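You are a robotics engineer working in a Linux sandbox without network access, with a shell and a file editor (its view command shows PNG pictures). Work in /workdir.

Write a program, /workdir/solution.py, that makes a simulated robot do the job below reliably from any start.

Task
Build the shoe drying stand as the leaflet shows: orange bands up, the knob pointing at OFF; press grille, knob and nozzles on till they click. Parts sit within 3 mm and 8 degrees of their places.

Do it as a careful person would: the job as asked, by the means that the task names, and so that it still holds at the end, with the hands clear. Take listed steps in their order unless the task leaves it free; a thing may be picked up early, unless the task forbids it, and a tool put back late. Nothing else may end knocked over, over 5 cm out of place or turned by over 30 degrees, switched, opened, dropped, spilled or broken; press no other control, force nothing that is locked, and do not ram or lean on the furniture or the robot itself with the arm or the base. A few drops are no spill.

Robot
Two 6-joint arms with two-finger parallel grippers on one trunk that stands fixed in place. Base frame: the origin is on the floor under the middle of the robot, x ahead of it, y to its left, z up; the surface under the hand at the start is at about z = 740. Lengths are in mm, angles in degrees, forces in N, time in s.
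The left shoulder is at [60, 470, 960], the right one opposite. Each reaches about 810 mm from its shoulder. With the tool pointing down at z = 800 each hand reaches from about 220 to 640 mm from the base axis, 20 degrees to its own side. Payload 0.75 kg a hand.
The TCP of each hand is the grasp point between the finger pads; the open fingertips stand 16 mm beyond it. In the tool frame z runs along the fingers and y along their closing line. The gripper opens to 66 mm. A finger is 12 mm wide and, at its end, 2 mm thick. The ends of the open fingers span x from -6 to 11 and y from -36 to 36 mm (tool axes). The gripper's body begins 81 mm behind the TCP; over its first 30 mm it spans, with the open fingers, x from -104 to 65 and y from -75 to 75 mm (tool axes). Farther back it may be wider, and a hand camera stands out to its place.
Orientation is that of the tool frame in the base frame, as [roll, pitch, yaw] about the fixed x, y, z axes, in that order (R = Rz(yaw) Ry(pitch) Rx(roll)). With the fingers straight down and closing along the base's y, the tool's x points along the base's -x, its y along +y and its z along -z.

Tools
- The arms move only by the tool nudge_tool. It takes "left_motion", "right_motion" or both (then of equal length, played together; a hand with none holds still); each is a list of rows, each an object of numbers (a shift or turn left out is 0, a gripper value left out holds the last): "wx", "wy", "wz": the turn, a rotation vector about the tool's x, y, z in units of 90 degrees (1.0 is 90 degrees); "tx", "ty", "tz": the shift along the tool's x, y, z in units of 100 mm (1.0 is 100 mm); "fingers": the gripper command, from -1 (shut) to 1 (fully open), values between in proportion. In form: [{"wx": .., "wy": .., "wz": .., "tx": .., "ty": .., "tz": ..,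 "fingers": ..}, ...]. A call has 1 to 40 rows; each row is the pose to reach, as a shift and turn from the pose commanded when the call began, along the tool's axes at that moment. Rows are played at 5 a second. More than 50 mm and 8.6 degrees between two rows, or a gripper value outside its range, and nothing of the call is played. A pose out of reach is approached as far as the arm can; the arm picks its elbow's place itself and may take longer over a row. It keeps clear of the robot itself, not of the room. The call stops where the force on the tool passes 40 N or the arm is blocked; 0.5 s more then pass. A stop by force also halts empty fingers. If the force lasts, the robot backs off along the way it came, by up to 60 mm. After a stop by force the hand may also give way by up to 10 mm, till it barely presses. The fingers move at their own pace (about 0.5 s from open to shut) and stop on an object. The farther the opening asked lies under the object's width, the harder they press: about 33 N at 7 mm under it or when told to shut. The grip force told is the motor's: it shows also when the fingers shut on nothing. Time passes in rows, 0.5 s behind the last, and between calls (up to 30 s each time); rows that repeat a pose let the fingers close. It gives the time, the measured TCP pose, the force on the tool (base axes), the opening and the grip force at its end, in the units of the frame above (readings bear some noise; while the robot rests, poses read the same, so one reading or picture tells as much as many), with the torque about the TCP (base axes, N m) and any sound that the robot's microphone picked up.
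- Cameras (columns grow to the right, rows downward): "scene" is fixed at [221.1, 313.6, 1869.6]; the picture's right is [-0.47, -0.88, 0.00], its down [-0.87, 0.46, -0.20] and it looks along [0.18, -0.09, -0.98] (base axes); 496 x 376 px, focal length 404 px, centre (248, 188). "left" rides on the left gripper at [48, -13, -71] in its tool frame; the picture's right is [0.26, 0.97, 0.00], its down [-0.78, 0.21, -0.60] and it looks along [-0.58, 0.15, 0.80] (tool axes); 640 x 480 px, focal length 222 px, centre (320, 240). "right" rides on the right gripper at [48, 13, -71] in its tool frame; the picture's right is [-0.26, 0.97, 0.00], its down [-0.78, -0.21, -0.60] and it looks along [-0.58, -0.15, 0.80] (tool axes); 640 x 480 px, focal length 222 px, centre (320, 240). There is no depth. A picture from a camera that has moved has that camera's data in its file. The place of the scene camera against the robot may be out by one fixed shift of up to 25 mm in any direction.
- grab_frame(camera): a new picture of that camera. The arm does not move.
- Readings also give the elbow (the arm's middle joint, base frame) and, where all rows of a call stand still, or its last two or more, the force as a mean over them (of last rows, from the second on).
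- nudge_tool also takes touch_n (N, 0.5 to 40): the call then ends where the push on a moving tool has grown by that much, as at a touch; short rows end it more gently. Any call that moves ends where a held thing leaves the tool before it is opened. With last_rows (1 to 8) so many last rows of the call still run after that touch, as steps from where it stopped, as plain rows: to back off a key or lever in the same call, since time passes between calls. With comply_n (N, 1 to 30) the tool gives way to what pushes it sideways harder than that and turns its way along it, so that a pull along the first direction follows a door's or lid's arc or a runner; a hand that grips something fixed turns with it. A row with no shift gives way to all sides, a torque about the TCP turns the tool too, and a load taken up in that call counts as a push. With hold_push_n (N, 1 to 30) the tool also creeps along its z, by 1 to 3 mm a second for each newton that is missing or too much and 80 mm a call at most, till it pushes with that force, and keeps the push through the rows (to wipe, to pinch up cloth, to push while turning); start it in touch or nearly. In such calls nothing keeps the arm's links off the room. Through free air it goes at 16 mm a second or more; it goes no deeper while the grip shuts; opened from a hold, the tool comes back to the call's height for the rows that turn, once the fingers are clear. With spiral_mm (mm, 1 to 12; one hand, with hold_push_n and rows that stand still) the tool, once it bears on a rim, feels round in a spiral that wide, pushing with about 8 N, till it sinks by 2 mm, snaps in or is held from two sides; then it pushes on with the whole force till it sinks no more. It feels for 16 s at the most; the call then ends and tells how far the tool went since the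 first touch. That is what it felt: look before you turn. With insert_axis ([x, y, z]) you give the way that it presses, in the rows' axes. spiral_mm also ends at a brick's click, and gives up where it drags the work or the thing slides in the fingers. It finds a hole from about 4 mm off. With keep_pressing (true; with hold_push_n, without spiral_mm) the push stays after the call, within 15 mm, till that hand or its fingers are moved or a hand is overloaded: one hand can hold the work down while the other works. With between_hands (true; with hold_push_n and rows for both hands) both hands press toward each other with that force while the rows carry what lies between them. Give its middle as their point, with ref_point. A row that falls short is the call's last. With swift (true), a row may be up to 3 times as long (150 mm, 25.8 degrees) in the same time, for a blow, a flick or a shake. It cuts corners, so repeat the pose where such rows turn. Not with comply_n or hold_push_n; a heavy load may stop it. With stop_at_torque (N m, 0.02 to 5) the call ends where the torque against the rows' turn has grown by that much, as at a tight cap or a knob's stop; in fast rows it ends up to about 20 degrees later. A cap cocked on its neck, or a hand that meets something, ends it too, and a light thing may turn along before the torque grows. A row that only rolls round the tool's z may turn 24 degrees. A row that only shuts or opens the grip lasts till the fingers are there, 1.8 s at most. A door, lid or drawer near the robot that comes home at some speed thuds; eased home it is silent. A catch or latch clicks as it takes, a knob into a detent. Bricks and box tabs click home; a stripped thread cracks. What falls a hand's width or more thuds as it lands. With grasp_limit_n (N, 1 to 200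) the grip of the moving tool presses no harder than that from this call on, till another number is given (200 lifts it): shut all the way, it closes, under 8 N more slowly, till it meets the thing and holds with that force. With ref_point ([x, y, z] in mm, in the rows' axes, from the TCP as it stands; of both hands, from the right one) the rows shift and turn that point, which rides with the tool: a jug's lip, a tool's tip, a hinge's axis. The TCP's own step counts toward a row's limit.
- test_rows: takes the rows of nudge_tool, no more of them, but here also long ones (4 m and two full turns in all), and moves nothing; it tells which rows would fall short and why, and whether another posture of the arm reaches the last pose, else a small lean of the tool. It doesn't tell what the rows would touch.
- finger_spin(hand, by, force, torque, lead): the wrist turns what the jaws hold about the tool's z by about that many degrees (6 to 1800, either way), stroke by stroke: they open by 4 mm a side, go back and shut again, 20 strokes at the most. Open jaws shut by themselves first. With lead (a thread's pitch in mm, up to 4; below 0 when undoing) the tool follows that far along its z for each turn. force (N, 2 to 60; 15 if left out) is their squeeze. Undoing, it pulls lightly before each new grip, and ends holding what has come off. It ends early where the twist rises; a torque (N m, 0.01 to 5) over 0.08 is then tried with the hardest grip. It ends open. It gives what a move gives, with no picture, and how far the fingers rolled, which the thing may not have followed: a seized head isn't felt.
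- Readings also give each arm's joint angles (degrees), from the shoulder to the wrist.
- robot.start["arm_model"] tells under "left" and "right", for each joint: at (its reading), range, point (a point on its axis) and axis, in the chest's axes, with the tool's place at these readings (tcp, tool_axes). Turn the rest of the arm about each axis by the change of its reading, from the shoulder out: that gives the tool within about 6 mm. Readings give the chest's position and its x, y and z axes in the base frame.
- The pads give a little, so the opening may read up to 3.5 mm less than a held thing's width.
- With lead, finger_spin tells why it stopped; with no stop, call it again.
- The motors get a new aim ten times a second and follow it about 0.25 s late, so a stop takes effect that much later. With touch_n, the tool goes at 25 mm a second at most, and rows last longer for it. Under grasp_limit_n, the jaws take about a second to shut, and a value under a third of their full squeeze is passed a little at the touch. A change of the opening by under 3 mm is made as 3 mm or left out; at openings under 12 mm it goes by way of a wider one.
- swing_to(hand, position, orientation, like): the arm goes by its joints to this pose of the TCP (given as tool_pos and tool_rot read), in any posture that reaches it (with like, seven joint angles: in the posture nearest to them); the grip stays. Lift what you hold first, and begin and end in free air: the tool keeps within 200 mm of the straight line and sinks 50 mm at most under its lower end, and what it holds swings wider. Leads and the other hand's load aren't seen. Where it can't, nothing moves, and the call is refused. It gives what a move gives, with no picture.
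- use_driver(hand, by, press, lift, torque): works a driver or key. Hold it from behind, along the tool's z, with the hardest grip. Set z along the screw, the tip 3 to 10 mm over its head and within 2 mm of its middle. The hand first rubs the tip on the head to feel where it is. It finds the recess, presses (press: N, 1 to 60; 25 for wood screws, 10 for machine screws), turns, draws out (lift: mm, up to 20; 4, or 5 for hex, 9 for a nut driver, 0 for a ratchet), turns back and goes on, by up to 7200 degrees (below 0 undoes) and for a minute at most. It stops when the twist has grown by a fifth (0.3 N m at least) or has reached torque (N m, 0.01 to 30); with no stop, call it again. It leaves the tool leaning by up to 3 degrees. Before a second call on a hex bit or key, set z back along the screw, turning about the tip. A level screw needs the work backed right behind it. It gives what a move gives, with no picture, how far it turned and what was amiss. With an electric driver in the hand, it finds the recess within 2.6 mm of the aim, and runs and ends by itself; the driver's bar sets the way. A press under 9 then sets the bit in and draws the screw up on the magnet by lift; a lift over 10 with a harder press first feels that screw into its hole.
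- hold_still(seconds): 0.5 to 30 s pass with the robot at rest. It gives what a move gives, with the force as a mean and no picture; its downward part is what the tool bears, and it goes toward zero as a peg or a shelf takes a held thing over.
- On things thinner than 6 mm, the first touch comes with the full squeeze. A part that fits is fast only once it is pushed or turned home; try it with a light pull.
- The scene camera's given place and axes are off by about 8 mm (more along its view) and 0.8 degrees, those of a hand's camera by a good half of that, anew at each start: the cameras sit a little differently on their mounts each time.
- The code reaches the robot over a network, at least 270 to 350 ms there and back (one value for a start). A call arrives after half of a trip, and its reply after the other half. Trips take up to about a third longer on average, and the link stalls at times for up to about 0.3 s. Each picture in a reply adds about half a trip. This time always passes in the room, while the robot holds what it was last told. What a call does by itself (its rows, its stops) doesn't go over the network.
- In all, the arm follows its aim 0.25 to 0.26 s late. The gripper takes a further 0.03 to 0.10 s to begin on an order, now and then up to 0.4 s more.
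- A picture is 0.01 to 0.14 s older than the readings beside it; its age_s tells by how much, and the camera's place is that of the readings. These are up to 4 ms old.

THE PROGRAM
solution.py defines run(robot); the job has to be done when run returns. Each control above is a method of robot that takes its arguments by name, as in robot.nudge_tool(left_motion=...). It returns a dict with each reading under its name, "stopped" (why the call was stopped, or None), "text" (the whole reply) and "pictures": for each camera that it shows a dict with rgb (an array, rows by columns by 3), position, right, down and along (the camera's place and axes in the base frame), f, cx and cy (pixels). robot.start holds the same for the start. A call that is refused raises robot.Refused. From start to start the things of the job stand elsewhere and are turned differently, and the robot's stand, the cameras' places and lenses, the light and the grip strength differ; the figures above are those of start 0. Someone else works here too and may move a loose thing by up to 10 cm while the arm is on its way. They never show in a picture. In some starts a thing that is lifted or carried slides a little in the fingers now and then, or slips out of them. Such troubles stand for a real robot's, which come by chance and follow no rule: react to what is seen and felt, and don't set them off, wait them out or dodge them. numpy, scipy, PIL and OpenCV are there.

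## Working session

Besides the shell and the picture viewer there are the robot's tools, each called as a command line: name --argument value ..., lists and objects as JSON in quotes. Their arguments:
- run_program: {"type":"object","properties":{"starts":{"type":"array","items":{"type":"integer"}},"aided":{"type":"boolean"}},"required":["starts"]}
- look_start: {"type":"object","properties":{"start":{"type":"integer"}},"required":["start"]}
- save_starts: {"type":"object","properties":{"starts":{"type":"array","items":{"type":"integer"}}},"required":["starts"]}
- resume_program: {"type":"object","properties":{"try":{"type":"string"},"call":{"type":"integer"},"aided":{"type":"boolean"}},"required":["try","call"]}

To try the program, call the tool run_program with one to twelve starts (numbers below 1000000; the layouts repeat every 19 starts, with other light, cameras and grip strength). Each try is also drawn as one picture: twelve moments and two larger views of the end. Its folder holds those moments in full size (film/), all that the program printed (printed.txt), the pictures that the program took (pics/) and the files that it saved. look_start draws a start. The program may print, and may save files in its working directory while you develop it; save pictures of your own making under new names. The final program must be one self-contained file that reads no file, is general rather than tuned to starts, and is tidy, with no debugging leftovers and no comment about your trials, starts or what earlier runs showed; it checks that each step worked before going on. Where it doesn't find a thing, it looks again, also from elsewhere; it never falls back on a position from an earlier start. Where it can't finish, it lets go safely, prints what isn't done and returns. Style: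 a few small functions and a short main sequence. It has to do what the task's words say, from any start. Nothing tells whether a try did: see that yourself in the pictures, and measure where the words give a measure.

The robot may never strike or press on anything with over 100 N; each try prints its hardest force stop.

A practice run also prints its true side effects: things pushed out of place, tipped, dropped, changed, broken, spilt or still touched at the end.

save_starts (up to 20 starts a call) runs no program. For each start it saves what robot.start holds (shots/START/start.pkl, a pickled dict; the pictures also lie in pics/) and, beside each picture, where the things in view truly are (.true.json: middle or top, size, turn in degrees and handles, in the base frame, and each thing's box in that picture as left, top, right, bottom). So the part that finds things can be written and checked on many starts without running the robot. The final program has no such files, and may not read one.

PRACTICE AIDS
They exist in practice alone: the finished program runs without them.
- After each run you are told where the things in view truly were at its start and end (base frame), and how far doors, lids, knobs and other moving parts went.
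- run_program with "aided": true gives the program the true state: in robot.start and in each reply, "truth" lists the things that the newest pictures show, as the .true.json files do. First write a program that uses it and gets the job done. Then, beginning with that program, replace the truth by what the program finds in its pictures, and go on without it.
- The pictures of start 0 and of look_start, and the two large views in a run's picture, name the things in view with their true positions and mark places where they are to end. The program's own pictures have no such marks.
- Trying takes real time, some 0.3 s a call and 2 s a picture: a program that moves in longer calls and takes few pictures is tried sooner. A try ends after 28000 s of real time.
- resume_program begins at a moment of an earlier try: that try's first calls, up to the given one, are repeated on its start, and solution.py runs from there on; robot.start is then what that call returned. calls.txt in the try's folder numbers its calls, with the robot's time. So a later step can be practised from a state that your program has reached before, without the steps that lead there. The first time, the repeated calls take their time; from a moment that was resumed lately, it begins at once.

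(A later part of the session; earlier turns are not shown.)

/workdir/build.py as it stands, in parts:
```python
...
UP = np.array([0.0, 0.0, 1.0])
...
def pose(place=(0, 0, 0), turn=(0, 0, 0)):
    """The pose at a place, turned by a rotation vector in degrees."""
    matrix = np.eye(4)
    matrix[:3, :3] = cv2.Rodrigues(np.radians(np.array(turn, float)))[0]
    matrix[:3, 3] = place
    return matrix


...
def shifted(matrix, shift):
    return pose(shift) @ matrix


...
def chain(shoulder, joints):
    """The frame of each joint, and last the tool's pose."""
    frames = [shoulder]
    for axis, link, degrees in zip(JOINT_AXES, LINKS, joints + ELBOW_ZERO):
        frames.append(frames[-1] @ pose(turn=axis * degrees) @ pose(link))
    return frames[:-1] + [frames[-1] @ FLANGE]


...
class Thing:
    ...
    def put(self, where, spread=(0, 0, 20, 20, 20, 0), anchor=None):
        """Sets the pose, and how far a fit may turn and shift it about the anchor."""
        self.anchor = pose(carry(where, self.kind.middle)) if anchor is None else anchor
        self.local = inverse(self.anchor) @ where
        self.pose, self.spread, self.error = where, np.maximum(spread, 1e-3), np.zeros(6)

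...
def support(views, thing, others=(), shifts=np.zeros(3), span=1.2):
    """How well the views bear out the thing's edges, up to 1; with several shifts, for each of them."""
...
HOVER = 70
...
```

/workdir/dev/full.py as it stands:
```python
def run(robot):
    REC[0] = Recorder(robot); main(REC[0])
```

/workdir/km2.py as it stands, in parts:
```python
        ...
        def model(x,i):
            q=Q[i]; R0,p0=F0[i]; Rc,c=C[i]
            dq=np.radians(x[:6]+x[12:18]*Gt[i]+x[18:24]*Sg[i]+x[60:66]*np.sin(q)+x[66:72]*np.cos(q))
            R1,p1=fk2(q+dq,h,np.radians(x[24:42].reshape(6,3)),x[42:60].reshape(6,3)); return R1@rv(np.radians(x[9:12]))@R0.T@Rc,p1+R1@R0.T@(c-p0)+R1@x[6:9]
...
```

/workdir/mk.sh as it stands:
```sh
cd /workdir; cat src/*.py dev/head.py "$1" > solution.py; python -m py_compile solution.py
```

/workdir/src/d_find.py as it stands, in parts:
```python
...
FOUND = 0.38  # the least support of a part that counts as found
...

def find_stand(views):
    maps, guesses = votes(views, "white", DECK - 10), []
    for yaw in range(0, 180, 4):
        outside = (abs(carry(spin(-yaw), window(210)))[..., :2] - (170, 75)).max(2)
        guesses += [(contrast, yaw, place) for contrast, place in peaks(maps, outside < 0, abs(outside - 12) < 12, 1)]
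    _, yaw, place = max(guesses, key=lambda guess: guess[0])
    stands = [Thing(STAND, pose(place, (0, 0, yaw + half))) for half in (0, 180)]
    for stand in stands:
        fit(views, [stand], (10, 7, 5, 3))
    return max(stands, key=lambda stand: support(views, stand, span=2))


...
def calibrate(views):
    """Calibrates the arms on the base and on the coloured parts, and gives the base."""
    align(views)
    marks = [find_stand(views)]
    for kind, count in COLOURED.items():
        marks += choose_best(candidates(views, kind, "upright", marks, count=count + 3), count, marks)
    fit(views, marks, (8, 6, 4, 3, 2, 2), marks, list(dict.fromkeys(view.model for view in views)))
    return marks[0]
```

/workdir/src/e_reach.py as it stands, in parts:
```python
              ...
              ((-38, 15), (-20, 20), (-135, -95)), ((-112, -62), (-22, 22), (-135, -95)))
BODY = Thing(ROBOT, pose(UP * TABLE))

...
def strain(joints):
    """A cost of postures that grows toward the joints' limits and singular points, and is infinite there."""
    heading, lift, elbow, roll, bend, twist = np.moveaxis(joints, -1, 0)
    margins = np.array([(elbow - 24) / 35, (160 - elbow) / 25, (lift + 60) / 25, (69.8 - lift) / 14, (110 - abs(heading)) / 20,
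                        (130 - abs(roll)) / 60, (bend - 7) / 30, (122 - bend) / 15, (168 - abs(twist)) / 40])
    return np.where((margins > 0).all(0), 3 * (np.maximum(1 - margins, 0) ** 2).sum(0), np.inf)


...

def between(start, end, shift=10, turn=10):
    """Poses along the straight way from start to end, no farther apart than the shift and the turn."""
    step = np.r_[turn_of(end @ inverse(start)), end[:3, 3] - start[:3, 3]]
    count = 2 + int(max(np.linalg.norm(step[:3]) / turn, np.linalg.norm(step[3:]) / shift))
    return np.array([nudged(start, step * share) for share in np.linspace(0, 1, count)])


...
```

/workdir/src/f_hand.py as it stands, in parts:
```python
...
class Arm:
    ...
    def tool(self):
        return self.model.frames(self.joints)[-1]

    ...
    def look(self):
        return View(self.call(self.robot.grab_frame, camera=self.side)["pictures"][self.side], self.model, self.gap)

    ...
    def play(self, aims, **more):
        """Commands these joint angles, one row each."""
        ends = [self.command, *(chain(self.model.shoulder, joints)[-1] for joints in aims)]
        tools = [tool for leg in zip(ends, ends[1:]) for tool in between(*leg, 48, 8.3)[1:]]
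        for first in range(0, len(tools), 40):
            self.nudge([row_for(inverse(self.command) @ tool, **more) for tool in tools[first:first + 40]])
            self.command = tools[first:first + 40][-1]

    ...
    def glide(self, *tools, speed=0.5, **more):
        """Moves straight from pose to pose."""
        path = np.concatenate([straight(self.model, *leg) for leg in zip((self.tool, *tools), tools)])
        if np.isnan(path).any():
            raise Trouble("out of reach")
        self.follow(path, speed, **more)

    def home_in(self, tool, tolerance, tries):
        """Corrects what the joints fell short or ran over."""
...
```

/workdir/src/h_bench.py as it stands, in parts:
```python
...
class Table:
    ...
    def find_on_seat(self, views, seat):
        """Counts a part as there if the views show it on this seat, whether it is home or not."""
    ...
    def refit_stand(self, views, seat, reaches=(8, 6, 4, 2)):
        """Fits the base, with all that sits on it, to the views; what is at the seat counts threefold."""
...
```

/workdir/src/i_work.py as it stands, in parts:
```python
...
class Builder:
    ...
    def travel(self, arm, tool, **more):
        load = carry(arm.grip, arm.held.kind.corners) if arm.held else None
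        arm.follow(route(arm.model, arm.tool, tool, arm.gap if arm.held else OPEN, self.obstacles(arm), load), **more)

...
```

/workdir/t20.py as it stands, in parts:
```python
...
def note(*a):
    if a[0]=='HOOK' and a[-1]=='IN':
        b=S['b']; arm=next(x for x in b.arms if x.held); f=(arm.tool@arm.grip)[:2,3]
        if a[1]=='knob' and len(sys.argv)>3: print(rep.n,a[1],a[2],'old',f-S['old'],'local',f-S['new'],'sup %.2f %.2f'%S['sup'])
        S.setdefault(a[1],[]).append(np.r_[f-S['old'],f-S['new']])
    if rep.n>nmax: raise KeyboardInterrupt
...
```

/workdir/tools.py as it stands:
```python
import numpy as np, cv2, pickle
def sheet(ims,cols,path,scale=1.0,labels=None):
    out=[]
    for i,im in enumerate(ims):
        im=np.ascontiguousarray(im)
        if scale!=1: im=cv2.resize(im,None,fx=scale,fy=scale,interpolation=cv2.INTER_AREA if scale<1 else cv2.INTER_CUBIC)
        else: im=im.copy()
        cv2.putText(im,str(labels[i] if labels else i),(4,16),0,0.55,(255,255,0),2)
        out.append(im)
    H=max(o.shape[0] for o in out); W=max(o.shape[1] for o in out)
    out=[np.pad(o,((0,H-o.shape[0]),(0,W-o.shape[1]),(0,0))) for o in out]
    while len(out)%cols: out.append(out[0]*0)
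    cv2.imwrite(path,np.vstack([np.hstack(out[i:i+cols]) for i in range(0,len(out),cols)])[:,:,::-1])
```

```bash
cd /workdir; cat src/h_bench.py src/i_work.py; cat dev/head.py
```

```text
# ---------------------------------------------------------------- the table

class Seat(NamedTuple):
    """A part's place on the base: the height of its foot where it first meets the rim, and when it is home."""
    kind: Kind
    place: tuple
    mouth: float
    home: float


TUBES, TUBE_FOOT = (SHORT_TUBE, SHORT_TUBE, LONG_TUBE, LONG_TUBE), DECK + 4
TUBE_TOPS = [(place, TUBE_FOOT + kind.height) for place, kind in zip(SPIGOTS, TUBES)]
SEATS = [Seat(FILTER, WELL, 54, DECK), Seat(GRILLE, WELL, 54, DECK), Seat(KNOB, SHAFT, 58, DECK + 1),
         *(Seat(CUP, place, SPIGOT_TOP, DECK) for place in SPIGOTS),
         *(Seat(kind, place, SPIGOT_TOP, TUBE_FOOT) for place, kind in zip(SPIGOTS, TUBES)),
         *(Seat(CEDAR, place, top, top - 15.3) for place, top in TUBE_TOPS),
         *(Seat(NOZZLE, place, top, top - 17.5) for place, top in TUBE_TOPS)]
OFF = -90  # the way from the shaft to the word OFF, in the base's own frame
PLAINEST_FIRST = (*COLOURED, LONG_TUBE, NOZZLE, SHORT_TUBE, GRILLE)
# Where each hand looks from: x, y, z, heading, lean and roll.
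OUTLOOKS = {"left": ((330, 700, 990, 20, 0, 0), (520, 640, 980, 10, 15, -75), (400, 480, 970, 0, -10, 60),
                     (540, 400, 980, -10, 10, -140), (300, 330, 990, -60, 15, -20), (440, 230, 950, 10, 20, 10),
                     (540, 130, 970, -35, 30, 140), (380, 60, 990, -50, 0, -50), (480, 300, 950, -70, 20, 30)),
            "right": ((300, -290, 990, 20, 0, 0), (520, -230, 980, 25, 15, 70), (400, -90, 970, 45, -10, -70),
                      (530, -70, 980, 40, 25, -140), (290, 30, 990, 65, 15, 70), (440, 80, 970, 55, 35, 10),
                      (490, -20, 950, 20, 30, -30), (380, 20, 970, 80, 20, 150), (450, -150, 950, 70, 20, 30))}


class Table:
    """What is known of the things on the table."""

    def __init__(self, views):
        self.stand = calibrate(views)
        self.leaflet, self.loose, self.seated, self.stale = find_leaflet(views, self.stand), [], {}, False
        for kind in PLAINEST_FIRST:
            self.search(views, kind, ["lying" if kind is NOZZLE else "upright"], [0])
        rim = faces(np.array([thing.middle[:2] for thing in self.things(self.leaflet)]))
        spots = grid((300, 640), (-330, 700), 30, 0).reshape(-1, 3)
        self.spots = spots[(spots[:, :2] @ rim[:, :2].T + rim[:, 2]).max(1) < 25]

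    def things(self, *but):
        return [thing for thing in (self.stand, self.leaflet, *self.loose, *self.seated.values()) if thing not in but]

    def parts(self, kind):
        return [part for part in self.loose if part.kind is kind]

    def open_seats(self, kind):
        return [seat for seat in SEATS if seat.kind is kind and seat not in self.seated]

    def missing(self, kind):
        return len(self.open_seats(kind)) - len(self.parts(kind))

    def seat_pose(self, seat, lift=0):
        return self.stand.pose @ pose((*seat.place, seat.home + lift), (0, 0, OFF))

    def off_seat(self, part, seat):
        """How far a part is from sitting home: aside and up in mm, and turned in degrees."""
        local = inverse(self.seat_pose(seat)) @ part.pose
        x, y, z = carry(local, part.kind.middle) - part.kind.middle
        return math.hypot(x, y), z, np.linalg.norm(turn_of(local)) if part.kind is KNOB else angle(local[:3, 2], UP)

    def on_seat(self, part, seat):
        aside, up, turn = self.off_seat(part, seat)
        return aside < 5 and up < seat.mouth - seat.home - 3 and turn < 15

    def search(self, views, kind, ways, floors):
        if self.missing(kind):
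            known = self.things()
            found = [(score - 0.05 * ways.index(way), part) for way in ways for floor in floors
                     for score, part in candidates(views, kind, way, known, floor)]
            self.loose += choose_best(found, self.missing(kind), known)
            note("search", kind.name, [round(s, 2) for s, _ in sorted(found, key=lambda p: -p[0])[:6]], self.missing(kind))

    def find_on_seat(self, views, seat):
        """Counts a part as there if the views show it on this seat, whether it is home or not."""
        parts = [Thing(seat.kind, self.seat_pose(seat, lift)) for lift in np.arange(0, seat.mouth - seat.home + 3, 4)]
        for part in parts:
            part.put(part.pose, (2, 2, 5, 2, 2, 2))
        scores = [fit_closely(views, part, (4, 3, 2), self.things()) - 0.02 * i for i, part in enumerate(parts)]
        note("on seat", np.array(scores), np.array(self.off_seat(parts[np.argmax(scores)], seat)))
        if max(scores) > FOUND:
            self.loose.append(parts[np.argmax(scores)])

    def refit_stand(self, views, seat, reaches=(8, 6, 4, 2)):
        """Fits the base, with all that sits on it, to the views; what is at the seat counts threefold."""
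        parts = [part for part in (self.stand, *self.seated.values()) if part.kind is not NOZZLE]
        patches = [(carry(inverse(self.stand.pose) @ part.pose, points), colour) for part in parts for points, colour in part.kind.patches]
        patches += 2 * [patch for patch in patches if math.dist(patch[0].mean(0)[:2], seat.place) < 10]
        whole = Thing(Kind("stand", patches, [BOX]), self.stand.pose)
        whole.put(whole.pose, np.multiply((0, 0, 0.7, 2, 2, 0), (reaches[0] / 8) ** 2), self.stand.pose @ pose((*seat.place, 0)))
        fit(views, [whole], reaches, self.things())
        self.stand.put(whole.pose)
        for seat, part in self.seated.items():
            part.put(self.seat_pose(seat))
        note("stand", whole.error[2:5], support(views, whole, self.things()))

    def take_stock(self, views, seat):
        """Keeps the loose parts that are still where they were, and searches for the others."""
        self.refit_stand(views, seat, (15, 10, 6, 4, 2))
        self.loose = [part for part in self.loose if support(nearest(views, part.middle, 5), part, self.things()) > FOUND - 0.1]
        if self.missing(seat.kind) and not any(self.on_seat(part, seat) for part in self.parts(seat.kind)):
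            self.find_on_seat(nearest(views, self.seat_pose(seat)[:3, 3], 6), seat)
        for kind in PLAINEST_FIRST:
            self.search(views, kind, ["upright", "lying", "upside down"], [0, DECK])

# ---------------------------------------------------------------- the work

class Hook(NamedTuple):
    """How a part is led in. Tilted, it comes down off centre and is swept back at a height over the mouth, so that
    its low edge catches the rim. Start and sweep count toward the low side. From the depth on it is in."""
    tilt: float
    start: float
    sweep: float
    height: float
    depth: float = 3.2


HOOKS = {FILTER: Hook(9, -4, 2.5, 0), GRILLE: Hook(12, 5, -3, 1), KNOB: Hook(20, 5.5, -3.5, -1.3),
         CUP: Hook(10, 4, -2.5, -0.3), SHORT_TUBE: Hook(10, 4, -2.5, -0.3), LONG_TUBE: Hook(10, 4, -2.5, -0.3),
         CEDAR: Hook(10, -3.5, 2.5, 0), NOZZLE: Hook(12.5, 6, -7, 0.2, 2.3)}
ASIDES = (0, 0, 1.3, -1.3, 2.4, -2.4, 0)
# The parts that click, and how far over home they begin to resist.
SNUG = {GRILLE: 1.5, KNOB: 1, NOZZLE: 6}


class Builder:
    """What the arms do on the table."""

    def __init__(self, robot):
        self.arms, self.table, self.rounds, self.origin = [Arm(robot, side) for side in REST], None, 0, None
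        self.presses = {seat: [] for seat in SEATS}  # for each time a part was pressed there, whether it felt home

    def obstacles(self, arm):
        return self.table.things(arm.held) if self.table else []

    def travel(self, arm, tool, **more):
        load = carry(arm.grip, arm.held.kind.corners) if arm.held else None
        arm.follow(route(arm.model, arm.tool, tool, arm.gap if arm.held else OPEN, self.obstacles(arm), load), **more)

    def rest(self, arm):
        if math.dist(arm.tool[:3, 3], REST[arm.side][:3, 3]) > 80:
            self.travel(arm, REST[arm.side])

    def look_around(self):
        """Takes pictures of the whole table, from other places in each round."""
        views, aside = [], carry(spin(140 * self.rounds), np.array([35 * (self.rounds > 0), 0, 0]))
        self.rounds += 1
        for arm, other in (self.arms, self.arms[::-1]):
            self.rest(other)
            for *place, heading, lean, roll in OUTLOOKS[arm.side]:
                tools = np.array([shifted(pointing(heading, lean, roll), place + aside + UP * lift) for lift in range(0, 160, 20)])
                with suppress(Trouble):
                    self.travel(arm, tools[np.argmax(hand_clearance(tools, OPEN, self.obstacles(arm)) > 30)], fingers=1.0)
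                    views.append(arm.look())
        return views

    def survey(self):
        for arm in self.arms[::-1]:
            arm.swing(REST[arm.side])
        self.table = Table(self.look_around())

    def choose(self, seat):
        """The part for a seat: one that is on it already, else the one that leaves the shortest ways."""
        table = self.table
        if table.stale or table.missing(seat.kind):
            table.take_stock(self.look_around(), seat)
        parts = table.parts(seat.kind)
        if not parts:
            raise Trouble(f"no {seat.kind.name} is in sight")
        ways = [[math.dist(table.seat_pose(other)[:2, 3], part.middle[:2]) ** 2 for part in parts] for other in table.open_seats(seat.kind)]
        return next((part for part in parts if table.on_seat(part, seat)), parts[linear_sum_assignment(ways)[1][0]])

    def next_move(self, part, seat):
        table = self.table
        move = plan(self.arms, part, table.seat_pose(seat, 8), table.things(part), table.spots)
        note("=====", part.kind.name, move.arm.side, move.final, move.cost, angle(-(part.pose @ move.grasp)[:3, 2], UP), angle(-(move.goal @ move.grasp)[:3, 2], UP))
        if not np.isfinite(move.cost):
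            raise Trouble(f"no grasp of the {part.kind.name} leads to its place")
        move.arm.failures += [part.pose @ move.grasp, move.goal @ move.grasp]
        return move

    def lose(self, part, why):
        self.table.loose.remove(part)
        raise Trouble(f"the {part.kind.name} {why}")

    def pick(self, move):
        arm, part, kind = move.arm, move.part, move.part.kind
        self.rest(self.arms[arm is self.arms[0]])
        self.travel(arm, shifted(part.pose @ move.grasp, UP * HOVER), fingers=gripper_value(opening(kind)))
        for height in (25, 0):
            view, turns = arm.look(), kind is KNOB or abs(part.pose[2, 2]) < 0.9
            part.put(part.pose, (0, 0, 10 * turns, 5, 5, 0))
            score = fit_closely([view], part, (6, 4, 2), self.table.things())
            note("refit", part.error[2:5], score)
            rival = settle([view], kind, [part.pose], self.table.things(part))[0] if score < FOUND else 0
            if score < max(0.1, rival - 0.15) or np.linalg.norm(part.error[2:5]) > 10:
                self.lose(part, "is not where it was")
            arm.glide(shifted(part.pose @ move.grasp, UP * height), speed=0.3 + height / 100)
            arm.home_in(shifted(part.pose @ move.grasp, UP * height), 1.7 + height / 15, 3)
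        miss = (arm.tool - part.pose @ move.grasp)[:3, 3]
        arm.set_fingers(0)
        note("closed", miss, arm.gap)
        if not arm.pinches(kind):
            self.lose(part, "was missed by the fingers")
        grip = inverse(arm.tool) @ part.pose
        arm.held, arm.grip, self.origin = part, shifted(grip, (0, -carry(grip, kind.middle)[1], 0)), part.pose

    def measure_grip(self, arm):
        """Finds how the part sits between the fingers, also if it has slid; gives the picture."""
        view, part, things = arm.look(), arm.held, self.obstacles(arm)
        if not arm.pinches(part.kind):
            raise Trouble(f"the {part.kind.name} has slipped")
        best = -1, arm.grip
        for slide, pivot in product((0, -6, 6), (0, -12, 12, -25, 25)):
            part.put(shifted(arm.tool @ pose(turn=(0, pivot, 0)) @ arm.grip, UP * slide),
                     (1.5, 5, 1.5 + 3 * (part.kind is KNOB), 3, 1.5, 3), arm.tool)
            score = fit_closely([view], part, (10, 7, 5, 3, 2), things) - 0.06 * bool(slide or pivot)
            best = max(best, (score, inverse(arm.tool) @ part.pose), key=lambda pair: pair[0])
            if score > (0.75 if part.kind is NOZZLE else 0.55):
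                break
        change = best[1] @ inverse(arm.grip)
        note("in hand", turn_of(change), change[:3, 3], best[0], slide, pivot)
        arm.grip = best[1]
        part.put(arm.tool @ arm.grip)
        return view

    def let_go(self, arm):
        """Opens the fingers round the part, rises and gives a picture of it."""
        kind, arm.held = arm.held.kind, None
        arm.set_fingers(opening(kind))
        self.travel(arm, shifted(arm.tool, UP * HOVER))
        return arm.look()

    def put_down(self, arm, where):
        part = arm.held
        self.travel(arm, shifted(where @ inverse(arm.grip), UP * 30))
        self.measure_grip(arm)
        arm.glide(shifted(where @ inverse(arm.grip), -UP), speed=0.25)
        part.put(shifted(where, (arm.tool @ arm.grip - where)[:3, 3] * (1, 1, 0)))
        view = self.let_go(arm)
        fit([view], [part], (8, 5, 3, 2), self.table.things())
        note("rests", part.error[2:5], support([view], part, self.table.things()))

    def hook_pose(self, arm, seat, turn, way, aside, height, along=0.0, share=1.0):
        """The tool's pose that holds the part at a height over the mouth, off centre, with a share of its tilt."""
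        foot, across = self.table.seat_pose(seat, seat.mouth - seat.home + height) @ turn, np.cross(UP, way)
        return nudged(foot, np.r_[share * HOOKS[seat.kind].tilt * across, along * way + aside * across]) @ inverse(arm.grip)

    def tilt_way(self, arm, seat, turn):
        """The way to tilt the part: toward or from the shoulder, where the arm is stiff, if there is room for that."""
        inward, swings = (arm.model.shoulder - self.table.seat_pose(seat))[:3, 3] * (1, 1, 0), np.arange(-180, 180, 20)
        ways = [carry(spin(swing), inward / np.linalg.norm(inward)) for swing in swings]
        tools = np.array([self.hook_pose(arm, seat, turn, way, 0, -3, share=share) for share in (1, 0) for way in ways])
        room = hand_clearance(tools, arm.gap, self.obstacles(arm)).reshape(2, -1).min(0)
        costs = strain(arm.model.joints_for(tools)).reshape(2, -1).max(0) + np.where(room > -1.5, np.maximum(6 - room, 0), np.inf)
        best = np.argmin(costs + 4 * np.sin(np.radians(swings)) ** 2)
        note("tilt", swings[best], costs[best], room[best])
        if np.isinf(costs[best]):
            raise Trouble(f"the {seat.kind.name} is held badly")
        return ways[best]

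    def lead_in(self, arm, seat, turn):
        """Hooks the tilted part over the rim of its seat and rights it, each time a little aside, till it is in."""
        def foot():  # dev
            d = (arm.tool @ arm.grip - self.table.seat_pose(seat, seat.mouth - seat.home))[:3, 3]  # dev
            return np.array([d @ way, d @ np.cross(UP, way), d[2]]).round(1)  # dev
        _, start, sweep, height, depth = HOOKS[seat.kind]
        for aside in ASIDES:
            way = self.tilt_way(arm, seat, turn)
            at = partial(self.hook_pose, arm, seat, turn, way, aside)
            self.travel(arm, at(26))
            self.table.refit_stand([self.measure_grip(arm)], seat)
            arm.glide(at(20, 0.3 * start), at(10, 0.3 * start), at(6, start), speed=0.25)
            a = foot()  # dev
            arm.glide(at(height + 0.5, start), at(height, sweep), speed=0.1)
            b = foot()  # dev
            arm.glide(at(height - 2.8, 0.8 * sweep, 0.7), at(-6, 0.4 * sweep, 0.1), at(-7, 0, 0), speed=0.2)
            note("HOOK", seat.kind.name, aside, a, b, foot(), "IN" if foot()[2] < -depth else "FAIL")
            if (arm.tool @ arm.grip)[2, 3] < TABLE + seat.mouth - depth:
                return
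            arm.glide(shifted(arm.tool, UP * 14), speed=0.4)
        self.table.stale = True
        raise Trouble(f"the {seat.kind.name} does not go in")

    def push_home(self, arm, seat):
        """Presses harder and harder till the part clicks, or is as low as it should be; tells whether it got there."""
        def proud():
            return (arm.tool @ arm.grip)[2, 3] - TABLE - seat.home

        snaps = arm.snaps
        with suppress(Trouble):
            arm.glide(shifted(arm.tool, -UP * max(proud() - SNUG.get(seat.kind, 0), 0)), speed=0.2)
            note("down", proud())
            for force in (16, 22, 27, 32, 32) if seat.kind in SNUG else (5, 10, 16):
                arm.press(force)
                note("pressed", force, arm.snaps > snaps, proud())
                if arm.snaps > snaps or seat.kind not in SNUG and proud() < 2.3:
                    return True
        return arm.snaps > snaps

    def put_on(self, part, seat):
        """Brings a part to its seat, by way of other spots if need be, presses it home and looks at it."""
        for _ in range(6):
            move = self.next_move(part, seat)
            self.pick(move)
            if move.final:
                break
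            self.put_down(move.arm, move.goal)
            del move.arm.failures[-2:]
        else:
            raise Trouble(f"the {part.kind.name} cannot be brought to its place")
        arm, snaps = move.arm, move.arm.snaps
        if not self.table.on_seat(part, seat):
            self.lead_in(arm, seat, inverse(self.table.seat_pose(seat, 8)) @ move.goal)
        self.origin = None
        del arm.failures[-2:]
        self.presses[seat].append(arm.snaps > snaps or self.push_home(arm, seat))
        part.put(arm.tool @ arm.grip)
        view = self.let_go(arm)
        self.table.loose.remove(part)
        self.table.find_on_seat([view], seat)

    def sits_home(self, part, seat):
        """Seen from above, a part's height is vague; so the picture decides alone only where pressing has not."""
        presses, (aside, up, turn) = self.presses[seat], self.table.off_seat(part, seat)
        if presses and presses[-1]:
            return aside < 5 and up < 6.5 and turn < 7
        return aside < 3.5 and up < 2.8 and turn < 7 and len(presses) > 2 * (seat.kind in SNUG)

    def free_hands(self):
        """After trouble: puts back what is still held, opens the hands and draws them up."""
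        for arm in self.arms:
            if arm.held and arm.pinches(arm.held.kind) and self.origin is not None:
                with suppress(Trouble):
                    arm.glide(shifted(arm.tool, UP * 30))
                    self.put_down(arm, self.origin)
            if arm.held:
                self.table.loose.remove(arm.held)
                arm.held = None
            with suppress(Trouble):
                arm.set_fingers(max(arm.gap + 16, 50))
                arm.glide(raised(arm.model, arm.tool, min(arm.tool[2, 3] + 90, 1060)))
                if arm.stopped:
                    arm.swing(tool_reading(arm.reply, arm.side))

    def mount(self, seat):
        """Goes on till a part is seen home on the seat."""
        table = self.table
        for _ in range(8):
            try:
                part = self.choose(seat)
                if self.sits_home(part, seat):
                    table.loose.remove(part)
                    table.seated[seat] = Thing(seat.kind, table.seat_pose(seat))
                    return
                self.put_on(part, seat)
                if any(arm.stopped for arm in self.arms):
                    self.free_hands()
            except Trouble as trouble:
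                note("TROUBLE", trouble)
                print(f"Trying again: {trouble}.")
                self.free_hands()
        raise Trouble(f"a {seat.kind.name} could not be fitted")


def run(robot):
    builder, done = Builder(robot), 0
    try:
        builder.survey()
        for seat in SEATS:
            builder.mount(seat)
            done += 1
        print("The stand is built.")
    except Trouble as trouble:
        print(f"Stopped: {trouble}. Not fitted: {', '.join(seat.kind.name for seat in SEATS[done:])}.")
    for arm in builder.arms:
        with suppress(Trouble):
            builder.rest(arm)

import pickle, glob, time
np.set_printoptions(linewidth=200, suppress=True, precision=2)
ALLK={k.name:k for k in (CUP,CEDAR,FILTER,KNOB,GRILLE,SHORT_TUBE,LONG_TUBE,NOZZLE,STAND,LEAFLET)}
class Recorder:
    def __init__(self, robot):
        self.robot, self.start, self.Refused, self.n = robot, robot.start, robot.Refused, 0; self.t = 0
        self.f = open('rec.pkl', 'wb'); pickle.dump(robot.start, self.f)
    def __getattr__(self, name):
        def call(**kw):
            r = getattr(self.robot, name)(**kw); self.n += 1; self.t = r.get('t') or self.t
            x = ' | '.join(l for l in r['text'].split('\n') if not l.startswith(('left_', 'right_', 'chest', 't:')) and "joints allow" not in l and not l.startswith("stops so far"))
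            if x and name != 'grab_frame': note('   >>', x[:300])
            pickle.dump((name, kw, r), self.f); self.f.flush()
            return r
        return call
REC = [None]; LOG = [None]
def note(*a):
    r = REC[0]
    if LOG[0] is None: LOG[0] = open('log.txt', 'w')
    print(*((r.n, 't%.0f' % r.t) if r else ()), *(('%.2f' % x) if isinstance(x, float) else x for x in a), flush=True, file=LOG[0])
main = run
```

```bash
cd /workdir; python - <<'EOF'
import re
def sub(path, a, b, n=1):
    s = open(path).read()
    assert s.count(a) >= 1, (path, a)
    if n == 1: assert s.count(a) == 1, (path, a, s.count(a))
    open(path, 'w').write(s.replace(a, b))

# base found again
sub('src/d_find.py', '''def find_stand(views):
    maps''', '''def find_stand(views):
    """The base, fitted to the views either way round."""
    maps''')
sub('src/d_find.py', '''    return max(stands, key=lambda stand: support(views, stand, span=2))
''', '''    return stands
''')
sub('src/d_find.py', '''    marks = [find_stand(views)]''', '''    marks = [max(find_stand(views), key=lambda stand: support(views, stand, span=2))]''')
sub('src/h_bench.py', '''        """Keeps the loose parts that are still where they were, and searches for the others."""
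        self.refit_stand(views, seat, (15, 10, 6, 4, 2))
''', '''        """Finds the base again, keeps the loose parts that are still where they were, and searches for the others."""
        found = max(find_stand(views), key=lambda stand: stand.pose[:3, 0] @ self.stand.pose[:3, 0])
        note("base again", support(views, found), support(views, self.stand), (found.pose - self.stand.pose)[:2, 3])
        if support(views, found) > support(views, self.stand) + 0.1:
            self.stand.put(found.pose)
        self.refit_stand(views, seat, (15, 10, 6, 4, 2))
        self.stale = False
''')
sub('src/h_bench.py', '''    def find_on_seat(self, views, seat):''', '''    def find_on_seat(self, views, seat, least=FOUND):''')
sub('src/h_bench.py', '''        if max(scores) > FOUND:''', '''        if max(scores) > least:''')
sub('src/i_work.py', '''        self.table.find_on_seat([view], seat)''', '''        self.table.find_on_seat([view], seat, FOUND - 0.18 * self.presses[seat][-1])''')

# lift limit, approach
sub('src/e_reach.py', '(69.8 - lift) / 14', '(LIFT_LIMIT - lift) / 14')
sub('src/e_reach.py', '''BODY = Thing(''', '''LIFT_LIMIT = 69.8
BODY = Thing(''')
sub('src/f_hand.py', '''        ends = [self.command, *(chain(self.model.shoulder, joints)[-1] for joints in aims)]''',
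 '''        aims = np.array(aims)
        aims[:, 1] = np.minimum(aims[:, 1], LIFT_LIMIT)
        ends = [self.command, *(chain(self.model.shoulder, joints)[-1] for joints in aims)]''')
sub('src/e_reach.py', '''def between(''', '''def drawn_back(tool, distance):
    """The tool drawn upward off a part, square to the fingers' closing line."""
    way = UP - tool[:3, 1] * tool[2, 1]
    return shifted(tool, way * distance / np.linalg.norm(way))


def between(''')
sub('src/i_work.py', 'self.travel(arm, shifted(part.pose @ move.grasp, UP * HOVER), fingers', 'self.travel(arm, drawn_back(part.pose @ move.grasp, HOVER), fingers')
sub('src/i_work.py', '''            arm.glide(shifted(part.pose @ move.grasp, UP * height), speed=0.3 + height / 100)
            arm.home_in(shifted(part.pose @ move.grasp, UP * height), 1.7 + height / 15, 3)''', '''            arm.glide(drawn_back(part.pose @ move.grasp, height), speed=0.3 + height / 100)
            arm.home_in(drawn_back(part.pose @ move.grasp, height), 1.7 + height / 15, 3)''')
sub('src/i_work.py', '''        self.travel(arm, shifted(arm.tool, UP * HOVER))
        return arm.look()''', '''        arm.glide(drawn_back(arm.tool, HOVER), speed=1)
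        return arm.look()''')
EOF
grep -n "find_stand" *.py dev/*.py | head; cat rep.py; cat t8.py
```

```text
build.py:555:def find_stand(views):
build.py:621:    marks = [find_stand(views)]
keep_016.py:536:def find_stand(views):
keep_016.py:602:    marks = [find_stand(views)]
solution.py:555:def find_stand(views):
solution.py:621:    marks = [find_stand(views)]
import sys,glob,re
# compact report of runs: rep.py 014
for d in sorted(glob.glob('/workdir/runs/%s*'%sys.argv[1])):
    L=open(d+'/log.txt').read().split('\n'); out=''; 
    for l in L:
        w=l.split()
        if len(w)<3: continue
        if w[2]=='=====': 
            i=w.index('left') if 'left' in w else w.index('right'); out+=' %s%s%s'%(w[3][:3],w[i][0].upper(),'' if w[i+1]=='True' else '>')
        elif w[2]=='HOOK': out+='+' if w[-1]=='IN' else 'x'
        elif w[2]=='pressed': out+='!' if w[4]=='True' else '.'
        elif w[2]=='TROUBLE': out+=' [%s: %s]'%(w[0],' '.join(w[3:])[:70])
        elif w[2]=='>>' and 'snap' not in l: out+=' {%s: %s}'%(w[0],' '.join(w[3:])[:60])
        elif w[2]=='search' and int(w[0])>60: out+=' S'
    print(d.split('/')[-1],L[-2].split()[1],out,'||',open(d+'/printed.txt').read().strip().split('\n')[-1][:150])
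# planner simulation on surveyed worlds
from lib import *
import build as B
def table_for(k):
    arms,T=world(k); t=Table.__new__(Table); t.stand=[x for x in T if x.kind is STAND][0]; t.leaflet=[x for x in T if x.kind is LEAFLET][0]
    t.loose=[x for x in T if x.kind not in(STAND,LEAFLET)]; t.seated={}; t.stale=False
    rim = faces(np.array([thing.middle[:2] for thing in t.things(t.leaflet)])); spots = grid((300, 640), (-330, 700), 30, 0).reshape(-1, 3)
    t.spots = spots[(spots[:, :2] @ rim[:, :2].T + rim[:, 2]).max(1) < 25]
    b=Builder(FakeRobot(k)); b.arms=arms; b.table=t; return b
if __name__=='__main__':
  for k in map(int,sys.argv[1:]):
    b=table_for(k); t=b.table; t0=time.time(); o=''
    for seat in SEATS:
        part=b.choose(seat); kind=part.kind; o+=' '+kind.name[:3]
        for rep in range(4):
            try:
                m=b.next_move(part,seat); m.arm.failures.clear(); a=m.part.pose@m.grasp; g=m.goal@m.grasp
                room=hand_clearance(a[None],opening(m.part.kind),t.things(m.part))[0]
                o+='%s%s%s%s'%('' if m.part is part else '<'+m.part.kind.name[:3]+'>',m.arm.side[0].upper(),'' if m.final else '>','(%.0f,r%.0f)'%(m.cost,room) if m.cost>5 or room<7 else '')
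                if m.cost>7 or room<6:
                    pc=hold_costs(b.arms,kind,part.pose,t.things(part)); free=hold_costs(b.arms,kind,part.pose); early=hold_costs(b.arms,kind,part.pose,[t.stand,t.leaflet]); sc=hold_costs(b.arms,kind,t.seat_pose(seat,8),t.things(part),2.5)
                    print(k,'   ',kind.name,part.middle[:2].round(),'cost %.1f pick %.1f bare %.1f free %.1f seat %.1f'%(m.cost,pc.min(),early.min(),free.min(),sc.min()),'lean %.0f'%angle(-a[:3,2],UP),'tilt %.2f'%a[2,1],'room %.1f'%room,[x.kind.name for x in t.things(part) if hand_clearance(a[None],opening(kind),[x])[0]<=room+1 and room<12][:3],'drop room %.1f'%hand_clearance(g[None],opening(kind),t.things(part))[0])
                route(m.arm.model,REST[m.arm.side],shifted(a,UP*HOVER),66,t.things())
                route(m.arm.model,a,shifted(g,UP*45),2*m.part.kind.radius,t.things(m.part),carry(inverse(m.grasp),m.part.kind.corners))
            except Trouble as e:
                o+='[!!%s %s]'%(str(e)[:20],part.middle[:2].round()); break
            m.part.put(m.goal)
            if m.final: break
        t.loose.remove(part); t.seated[seat]=Thing(kind,t.seat_pose(seat))
    print(k,'%.0fs'%(time.time()-t0),o,flush=True)
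```

```bash
cd /workdir; bash mk.sh dev/full.py; python -c "
import lib" 2>&1 | tail -3; timeout 500 python t8.py 3 2>&1 | cut -c1-250; rm -rf src_020; cp -r src src_020
```

```text
3     nozzle [649.  47.] cost 13.8 pick 9.5 bare 8.4 free 5.4 seat 0.3 lean 46 tilt 0.17 room 3.5 ['base', 'long tube'] drop room 17.4
3 31s  filL griL knoL driL driL driL driR>L shoL shoL lonL lonL cedL cedL cedL cedR>L nozL nozL nozL nozL>(14,r4)L
```

run_program --starts '[22,26,28,29,35,19]'

```text
start 22: the program ran to its end; ended at 1153 s after 479 calls; force stops 0; side effects: none; picture: runs/020_start22/film.png
truly, at the start (base frame, mm): drying stand base middle [563.0, 275.0, 778.0], turned -90.0 degrees; drip cup middle [327.0, 554.0, 747.0], turned 0.0 degrees; short air tube middle [704.0, 162.0, 782.0], turned 125.0 degrees; cedar insert middle [698.0, 477.0, 755.0], turned 73.0 degrees; drip cup middle [555.0, -112.0, 747.0], turned -119.0 degrees; short air tube middle [681.0, 286.0, 782.0], turned -42.0 degrees; cedar insert middle [400.0, 521.0, 755.0], turned -106.0 degrees; drip cup middle [479.0, 540.0, 747.0], turned -140.0 degrees; long air tube middle [497.0, -6.0, 805.0], turned -10.0 degrees; cedar insert middle [392.0, -198.0, 755.0], turned -120.0 degrees; drip cup middle [376.0, -23.0, 747.0], turned 178.0 degrees; long air tube middle [566.0, 543.0, 805.0], turned 11.0 degrees; cedar insert middle [350.0, 143.0, 755.0], turned -136.0 degrees; air filter middle [444.0, 107.0, 749.0], turned -73.0 degrees; air nozzle middle [368.0, 724.0, 761.0], turned 27.0 degrees; air nozzle middle [546.0, 731.0, 761.0], turned 98.0 degrees
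truly, at the end (base frame, mm): drying stand base middle [563.0, 275.0, 778.0], turned -90.0 degrees; drip cup middle [595.0, 407.0, 793.0], turned 19.0 degrees; short air tube middle [595.0, 319.0, 832.0], turned -177.0 degrees; drip cup middle [595.0, 143.0, 793.0], turned -144.0 degrees; short air tube middle [595.0, 407.0, 832.0], turned -113.0 degrees; drip cup middle [595.0, 319.0, 793.0], turned -176.0 degrees; long air tube middle [595.0, 143.0, 855.0], turned 4.0 degrees; drip cup middle [595.0, 231.0, 793.0], turned 169.0 degrees; long air tube middle [595.0, 231.0, 855.0], turned 74.0 degrees; air nozzle middle [595.0, 319.0, 886.0], turned -159.0 degrees; air nozzle middle [595.0, 407.0, 886.0], turned 99.0 degrees; air nozzle middle [596.0, 231.0, 931.0], turned -150.0 degrees; air nozzle middle [595.0, 143.0, 930.0], turned -156.0 degrees; filter grille middle [523.0, 363.0, 798.0], turned 72.0 degrees; timer knob middle [523.0, 187.0, 796.0], turned -91.0 degrees
Trying again: the drip cup is not where it was.
The stand is built.

start 26: the program ran to its end; ended at 1073 s after 453 calls; force stops 0; side effects: none; picture: runs/020_start26/film.png
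truly, at the start (base frame, mm): drying stand base middle [501.0, 234.0, 778.0], turned -93.0 degrees; drip cup middle [470.0, 689.0, 747.0], turned -45.0 degrees; short air tube middle [595.0, -7.0, 782.0], turned 154.0 degrees; cedar insert middle [370.0, 638.0, 755.0], turned 67.0 degrees; drip cup middle [398.0, -61.0, 747.0], turned -149.0 degrees; short air tube middle [663.0, 477.0, 782.0], turned 40.0 degrees; cedar insert middle [323.0, 280.0, 755.0], turned -43.0 degrees; drip cup middle [590.0, 479.0, 747.0], turned -5.0 degrees; long air tube middle [573.0, -150.0, 805.0], turned -96.0 degrees; cedar insert middle [639.0, -69.0, 755.0], turned 149.0 degrees; drip cup middle [385.0, -201.0, 747.0], turned -113.0 degrees; long air tube middle [479.0, 484.0, 805.0], turned 170.0 degrees; cedar insert middle [572.0, -229.0, 755.0], turned 12.0 degrees; air filter middle [415.0, 457.0, 749.0], turned 78.0 degrees; air nozzle middle [624.0, 378.0, 761.0], turned -93.0 degrees; air nozzle middle [569.0, 679.0, 761.0], turned -162.0 degrees
truly, at the end (base frame, mm): drying stand base middle [500.0, 234.0, 778.0], turned -93.0 degrees; drip cup middle [538.0, 365.0, 793.0], turned -127.0 degrees; short air tube middle [534.0, 276.0, 832.0], turned -100.0 degrees; drip cup middle [531.0, 189.0, 793.0], turned -43.0 degrees; short air tube middle [539.0, 365.0, 832.0], turned 152.0 degrees; drip cup middle [535.0, 276.0, 793.0], turned -17.0 degrees; long air tube middle [526.0, 101.0, 855.0], turned -32.0 degrees; drip cup middle [526.0, 101.0, 793.0], turned -176.0 degrees; long air tube middle [530.0, 189.0, 855.0], turned -131.0 degrees; cedar insert middle [526.0, 100.0, 919.0], turned -143.0 degrees; air filter middle [466.0, 324.0, 795.0], turned 64.0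 degrees; air nozzle middle [535.0, 277.0, 885.0], turned -177.0 degrees; air nozzle middle [539.0, 364.0, 886.0], turned 87.0 degrees; air nozzle middle [531.0, 189.0, 930.0], turned -153.0 degrees; air nozzle middle [526.0, 102.0, 931.0], turned -112.0 degrees; filter grille middle [465.0, 324.0, 798.0], turned 19.0 degrees
The stand is built.

start 28: the program ran to its end; ended at 2008 s after 655 calls; force stops 0; side effects: none; picture: runs/020_start28/film.png
truly, at the start (base frame, mm): drying stand base middle [513.0, 225.0, 778.0], turned -90.0 degrees; drip cup middle [500.0, 710.0, 747.0], turned -68.0 degrees; short air tube middle [369.0, 69.0, 782.0], turned -6.0 degrees; cedar insert middle [358.0, 549.0, 755.0], turned 108.0 degrees; drip cup middle [438.0, -112.0, 747.0], turned -145.0 degrees; short air tube middle [554.0, 462.0, 782.0], turned 93.0 degrees; cedar insert middle [286.0, 355.0, 755.0], turned 143.0 degrees; drip cup middle [391.0, 460.0, 747.0], turned -128.0 degrees; long air tube middle [440.0, -221.0, 805.0], turned -41.0 degrees; cedar insert middle [380.0, 271.0, 755.0], turned -74.0 degrees; drip cup middle [620.0, -81.0, 747.0], turned 6.0 degrees; long air tube middle [670.0, 592.0, 805.0], turned -74.0 degrees; cedar insert middle [605.0, -208.0, 755.0], turned -54.0 degrees; air filter middle [303.0, 268.0, 749.0], turned -93.0 degrees; air nozzle middle [424.0, 575.0, 761.0], turned -108.0 degrees; air nozzle middle [642.0, 248.0, 761.0], turned -71.0 degrees
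truly, at the end (base frame, mm): drying stand base middle [513.0, 225.0, 778.0], turned -90.0 degrees; drip cup middle [544.0, 357.0, 793.0], turned -96.0 degrees; short air tube middle [384.0, 107.0, 755.0], turned -23.0 degrees; cedar insert middle [358.0, 549.0, 755.0], turned 108.0 degrees; drip cup middle [544.0, 93.0, 793.0], turned -94.0 degrees; short air tube middle [545.0, 357.0, 832.0], turned 98.0 degrees; cedar insert middle [286.0, 355.0, 755.0], turned 143.0 degrees; drip cup middle [544.0, 270.0, 793.0], turned -166.0 degrees; long air tube middle [440.0, -221.0, 805.0], turned -41.0 degrees; cedar insert middle [380.0, 271.0, 755.0], turned -74.0 degrees; drip cup middle [545.0, 182.0, 793.0], turned -148.0 degrees; long air tube middle [670.0, 592.0, 805.0], turned -74.0 degrees; cedar insert middle [605.0, -208.0, 755.0], turned -54.0 degrees; air filter middle [474.0, 313.0, 795.0], turned -93.0 degrees; air nozzle middle [424.0, 575.0, 761.0], turned -108.0 degrees; air nozzle middle [642.0, 248.0, 761.0], turned -71.0 degrees
Trying again: the short tube is not where it was.
Trying again: the short tube is not where it was.
Trying again: the short tube is not where it was.
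Trying again: the short tube is not where it was.
Trying again: the short tube is not where it was.
Trying again: the short tube is not where it was.
Trying again: the short tube is not where it was.
Trying again: the short tube is not where it was.
Trying again: the short tube is not where it was.
Trying again: the short tube is not where it was.
Trying again: the short tube is not where it was.
Stopped: a short tube could not be fitted. Not fitted: short tube, long tube, long tube, cedar insert, cedar insert, cedar insert, cedar insert, nozzle, nozzle, nozzle, nozzle.

start 29: the program ran to its end; ended at 3284 s after 1121 calls; force stops 0; side effects: sd nozzle0 on the floor; picture: runs/020_start29/film.png
truly, at the start (base frame, mm): drying stand base middle [552.0, 261.0, 778.0], turned 85.0 degrees; drip cup middle [360.0, 671.0, 747.0], turned 147.0 degrees; short air tube middle [668.0, -33.0, 782.0], turned -154.0 degrees; cedar insert middle [691.0, 463.0, 755.0], turned -17.0 degrees; drip cup middle [401.0, 97.0, 747.0], turned 79.0 degrees; short air tube middle [683.0, 183.0, 782.0], turned 66.0 degrees; cedar insert middle [606.0, 492.0, 755.0], turned -20.0 degrees; drip cup middle [484.0, 606.0, 747.0], turned 70.0 degrees; long air tube middle [413.0, -101.0, 805.0], turned -53.0 degrees; cedar insert middle [671.0, 120.0, 755.0], turned 7.0 degrees; drip cup middle [415.0, -15.0, 747.0], turned 121.0 degrees; long air tube middle [597.0, 658.0, 805.0], turned 10.0 degrees; cedar insert middle [312.0, -140.0, 755.0], turned 81.0 degrees; air filter middle [343.0, 232.0, 749.0], turned 89.0 degrees; air nozzle middle [692.0, 280.0, 761.0], turned -129.0 degrees; air nozzle middle [574.0, 559.0, 761.0], turned 119.0 degrees
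truly, at the end (base frame, mm): drying stand base middle [552.0, 261.0, 778.0], turned 85.0 degrees; drip cup middle [531.0, 395.0, 793.0], turned 111.0 degrees; short air tube middle [508.0, 132.0, 832.0], turned 110.0 degrees; drip cup middle [516.0, 220.0, 793.0], turned -44.0 degrees; short air tube middle [516.0, 220.0, 832.0], turned 149.0 degrees; cedar insert middle [531.0, 397.0, 919.0], turned -61.0 degrees; drip cup middle [524.0, 308.0, 793.0], turned -79.0 degrees; long air tube middle [524.0, 308.0, 855.0], turned 31.0 degrees; drip cup middle [509.0, 132.0, 793.0], turned 116.0 degrees; long air tube middle [531.0, 396.0, 855.0], turned -87.0 degrees; air nozzle middle [524.0, 308.0, 930.0], turned 75.0 degrees; air nozzle middle [509.0, 133.0, 886.0], turned -115.0 degrees; air nozzle middle [516.0, 220.0, 885.0], turned -176.0 degrees; filter grille middle [584.0, 170.0, 798.0], turned -113.0 degrees; timer knob middle [599.0, 345.0, 796.0], turned 80.0 degrees
Trying again: the drip cup is not where it was.
Trying again: the left arm was stopped: stopped in row 15 (left hand): the held thing left the tool; the commanded pose is now the measured one.
Trying again: the nozzle is not where it was.
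Trying again: the nozzle is not where it was.
Trying again: the nozzle is not where it was.
Trying again: no nozzle is in sight.
Trying again: no nozzle is in sight.
Trying again: no nozzle is in sight.
Trying again: no nozzle is in sight.
Trying again: no nozzle is in sight.
Trying again: no nozzle is in sight.
Trying again: no nozzle is in sight.
Trying again: no nozzle is in sight.
Stopped: a nozzle could not be fitted. Not fitted: nozzle.

start 35: the program ran to its end; ended at 1077 s after 447 calls; force stops 0; side effects: none; picture: runs/020_start35/film.png
truly, at the start (base frame, mm): drying stand base middle [520.0, 114.0, 778.0], turned -92.0 degrees; drip cup middle [671.0, 372.0, 747.0], turned 154.0 degrees; short air tube middle [403.0, -138.0, 782.0], turned -37.0 degrees; cedar insert middle [382.0, 535.0, 755.0], turned -167.0 degrees; drip cup middle [377.0, -261.0, 747.0], turned -86.0 degrees; short air tube middle [628.0, 451.0, 782.0], turned 65.0 degrees; cedar insert middle [522.0, 331.0, 755.0], turned -14.0 degrees; drip cup middle [378.0, 303.0, 747.0], turned 26.0 degrees; long air tube middle [486.0, -149.0, 805.0], turned -120.0 degrees; cedar insert middle [333.0, 75.0, 755.0], turned 24.0 degrees; drip cup middle [401.0, -342.0, 747.0], turned 9.0 degrees; long air tube middle [459.0, 499.0, 805.0], turned 174.0 degrees; cedar insert middle [548.0, -120.0, 755.0], turned 158.0 degrees; air filter middle [386.0, 18.0, 749.0], turned -17.0 degrees; air nozzle middle [526.0, 501.0, 761.0], turned 126.0 degrees; air nozzle middle [686.0, 191.0, 761.0], turned -170.0 degrees
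truly, at the end (base frame, mm): drying stand base middle [520.0, 114.0, 778.0], turned -92.0 degrees; drip cup middle [557.0, 245.0, 793.0], turned 20.0 degrees; short air tube middle [553.0, 157.0, 832.0], turned 56.0 degrees; drip cup middle [550.0, 70.0, 793.0], turned -163.0 degrees; short air tube middle [556.0, 245.0, 832.0], turned 74.0 degrees; drip cup middle [553.0, 157.0, 793.0], turned 103.0 degrees; long air tube middle [546.0, -19.0, 855.0], turned -56.0 degrees; cedar insert middle [549.0, 69.0, 919.0], turned 65.0 degrees; drip cup middle [546.0, -19.0, 793.0], turned 75.0 degrees; long air tube middle [550.0, 69.0, 855.0], turned 174.0 degrees; cedar insert middle [546.0, -20.0, 919.0], turned -179.0 degrees; air filter middle [483.0, 203.0, 795.0], turned 164.0 degrees; air nozzle middle [557.0, 245.0, 885.0], turned 99.0 degrees; air nozzle middle [553.0, 157.0, 885.0], turned -173.0 degrees; air nozzle middle [547.0, -19.0, 930.0], turned -148.0 degrees; air nozzle middle [550.0, 70.0, 931.0], turned -163.0 degrees
The stand is built.

start 19: the program ran to its end; ended at 1719 s after 674 calls; force stops 0; side effects: none; picture: runs/020_start19/film.png
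truly, at the start (base frame, mm): drying stand base middle [464.0, 270.0, 778.0], turned -91.0 degrees; drip cup middle [362.0, 513.0, 747.0], turned -163.0 degrees; short air tube middle [328.0, 55.0, 782.0], turned -122.0 degrees; cedar insert middle [317.0, 586.0, 755.0], turned -146.0 degrees; drip cup middle [264.0, -45.0, 747.0], turned 151.0 degrees; short air tube middle [461.0, 715.0, 782.0], turned -129.0 degrees; cedar insert middle [578.0, 652.0, 755.0], turned -171.0 degrees; drip cup middle [267.0, 683.0, 747.0], turned -121.0 degrees; long air tube middle [427.0, -91.0, 805.0], turned 32.0 degrees; cedar insert middle [331.0, 346.0, 755.0], turned 2.0 degrees; drip cup middle [274.0, -132.0, 747.0], turned 106.0 degrees; long air tube middle [297.0, 418.0, 805.0], turned -107.0 degrees; cedar insert middle [608.0, -75.0, 755.0], turned 172.0 degrees; air filter middle [600.0, 79.0, 749.0], turned -178.0 degrees; air nozzle middle [342.0, 739.0, 761.0], turned 91.0 degrees; air nozzle middle [481.0, 612.0, 761.0], turned 152.0 degrees
truly, at the end (base frame, mm): drying stand base middle [464.0, 270.0, 778.0], turned -91.0 degrees; drip cup middle [497.0, 314.0, 793.0], turned 75.0 degrees; short air tube middle [497.0, 313.0, 832.0], turned -83.0 degrees; drip cup middle [495.0, 226.0, 793.0], turned 54.0 degrees; short air tube middle [499.0, 402.0, 832.0], turned 150.0 degrees; drip cup middle [498.0, 402.0, 793.0], turned 85.0 degrees; long air tube middle [494.0, 138.0, 855.0], turned 123.0 degrees; drip cup middle [493.0, 138.0, 793.0], turned -119.0 degrees; long air tube middle [495.0, 226.0, 855.0], turned -167.0 degrees; cedar insert middle [493.0, 137.0, 919.0], turned 65.0 degrees; air filter middle [427.0, 359.0, 795.0], turned 97.0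 degrees; air nozzle middle [500.0, 402.0, 886.0], turned 99.0 degrees; air nozzle middle [498.0, 314.0, 886.0], turned -122.0 degrees; air nozzle middle [495.0, 225.0, 931.0], turned 69.0 degrees; air nozzle middle [494.0, 139.0, 931.0], turned -100.0 degrees; filter grille middle [426.0, 359.0, 798.0], turned -82.0 degrees
Trying again: the cedar insert does not go in.
Trying again: the left arm was stopped: out of reach.
Trying again: the nozzle is not where it was.
Trying again: the nozzle is not where it was.
The stand is built.
```

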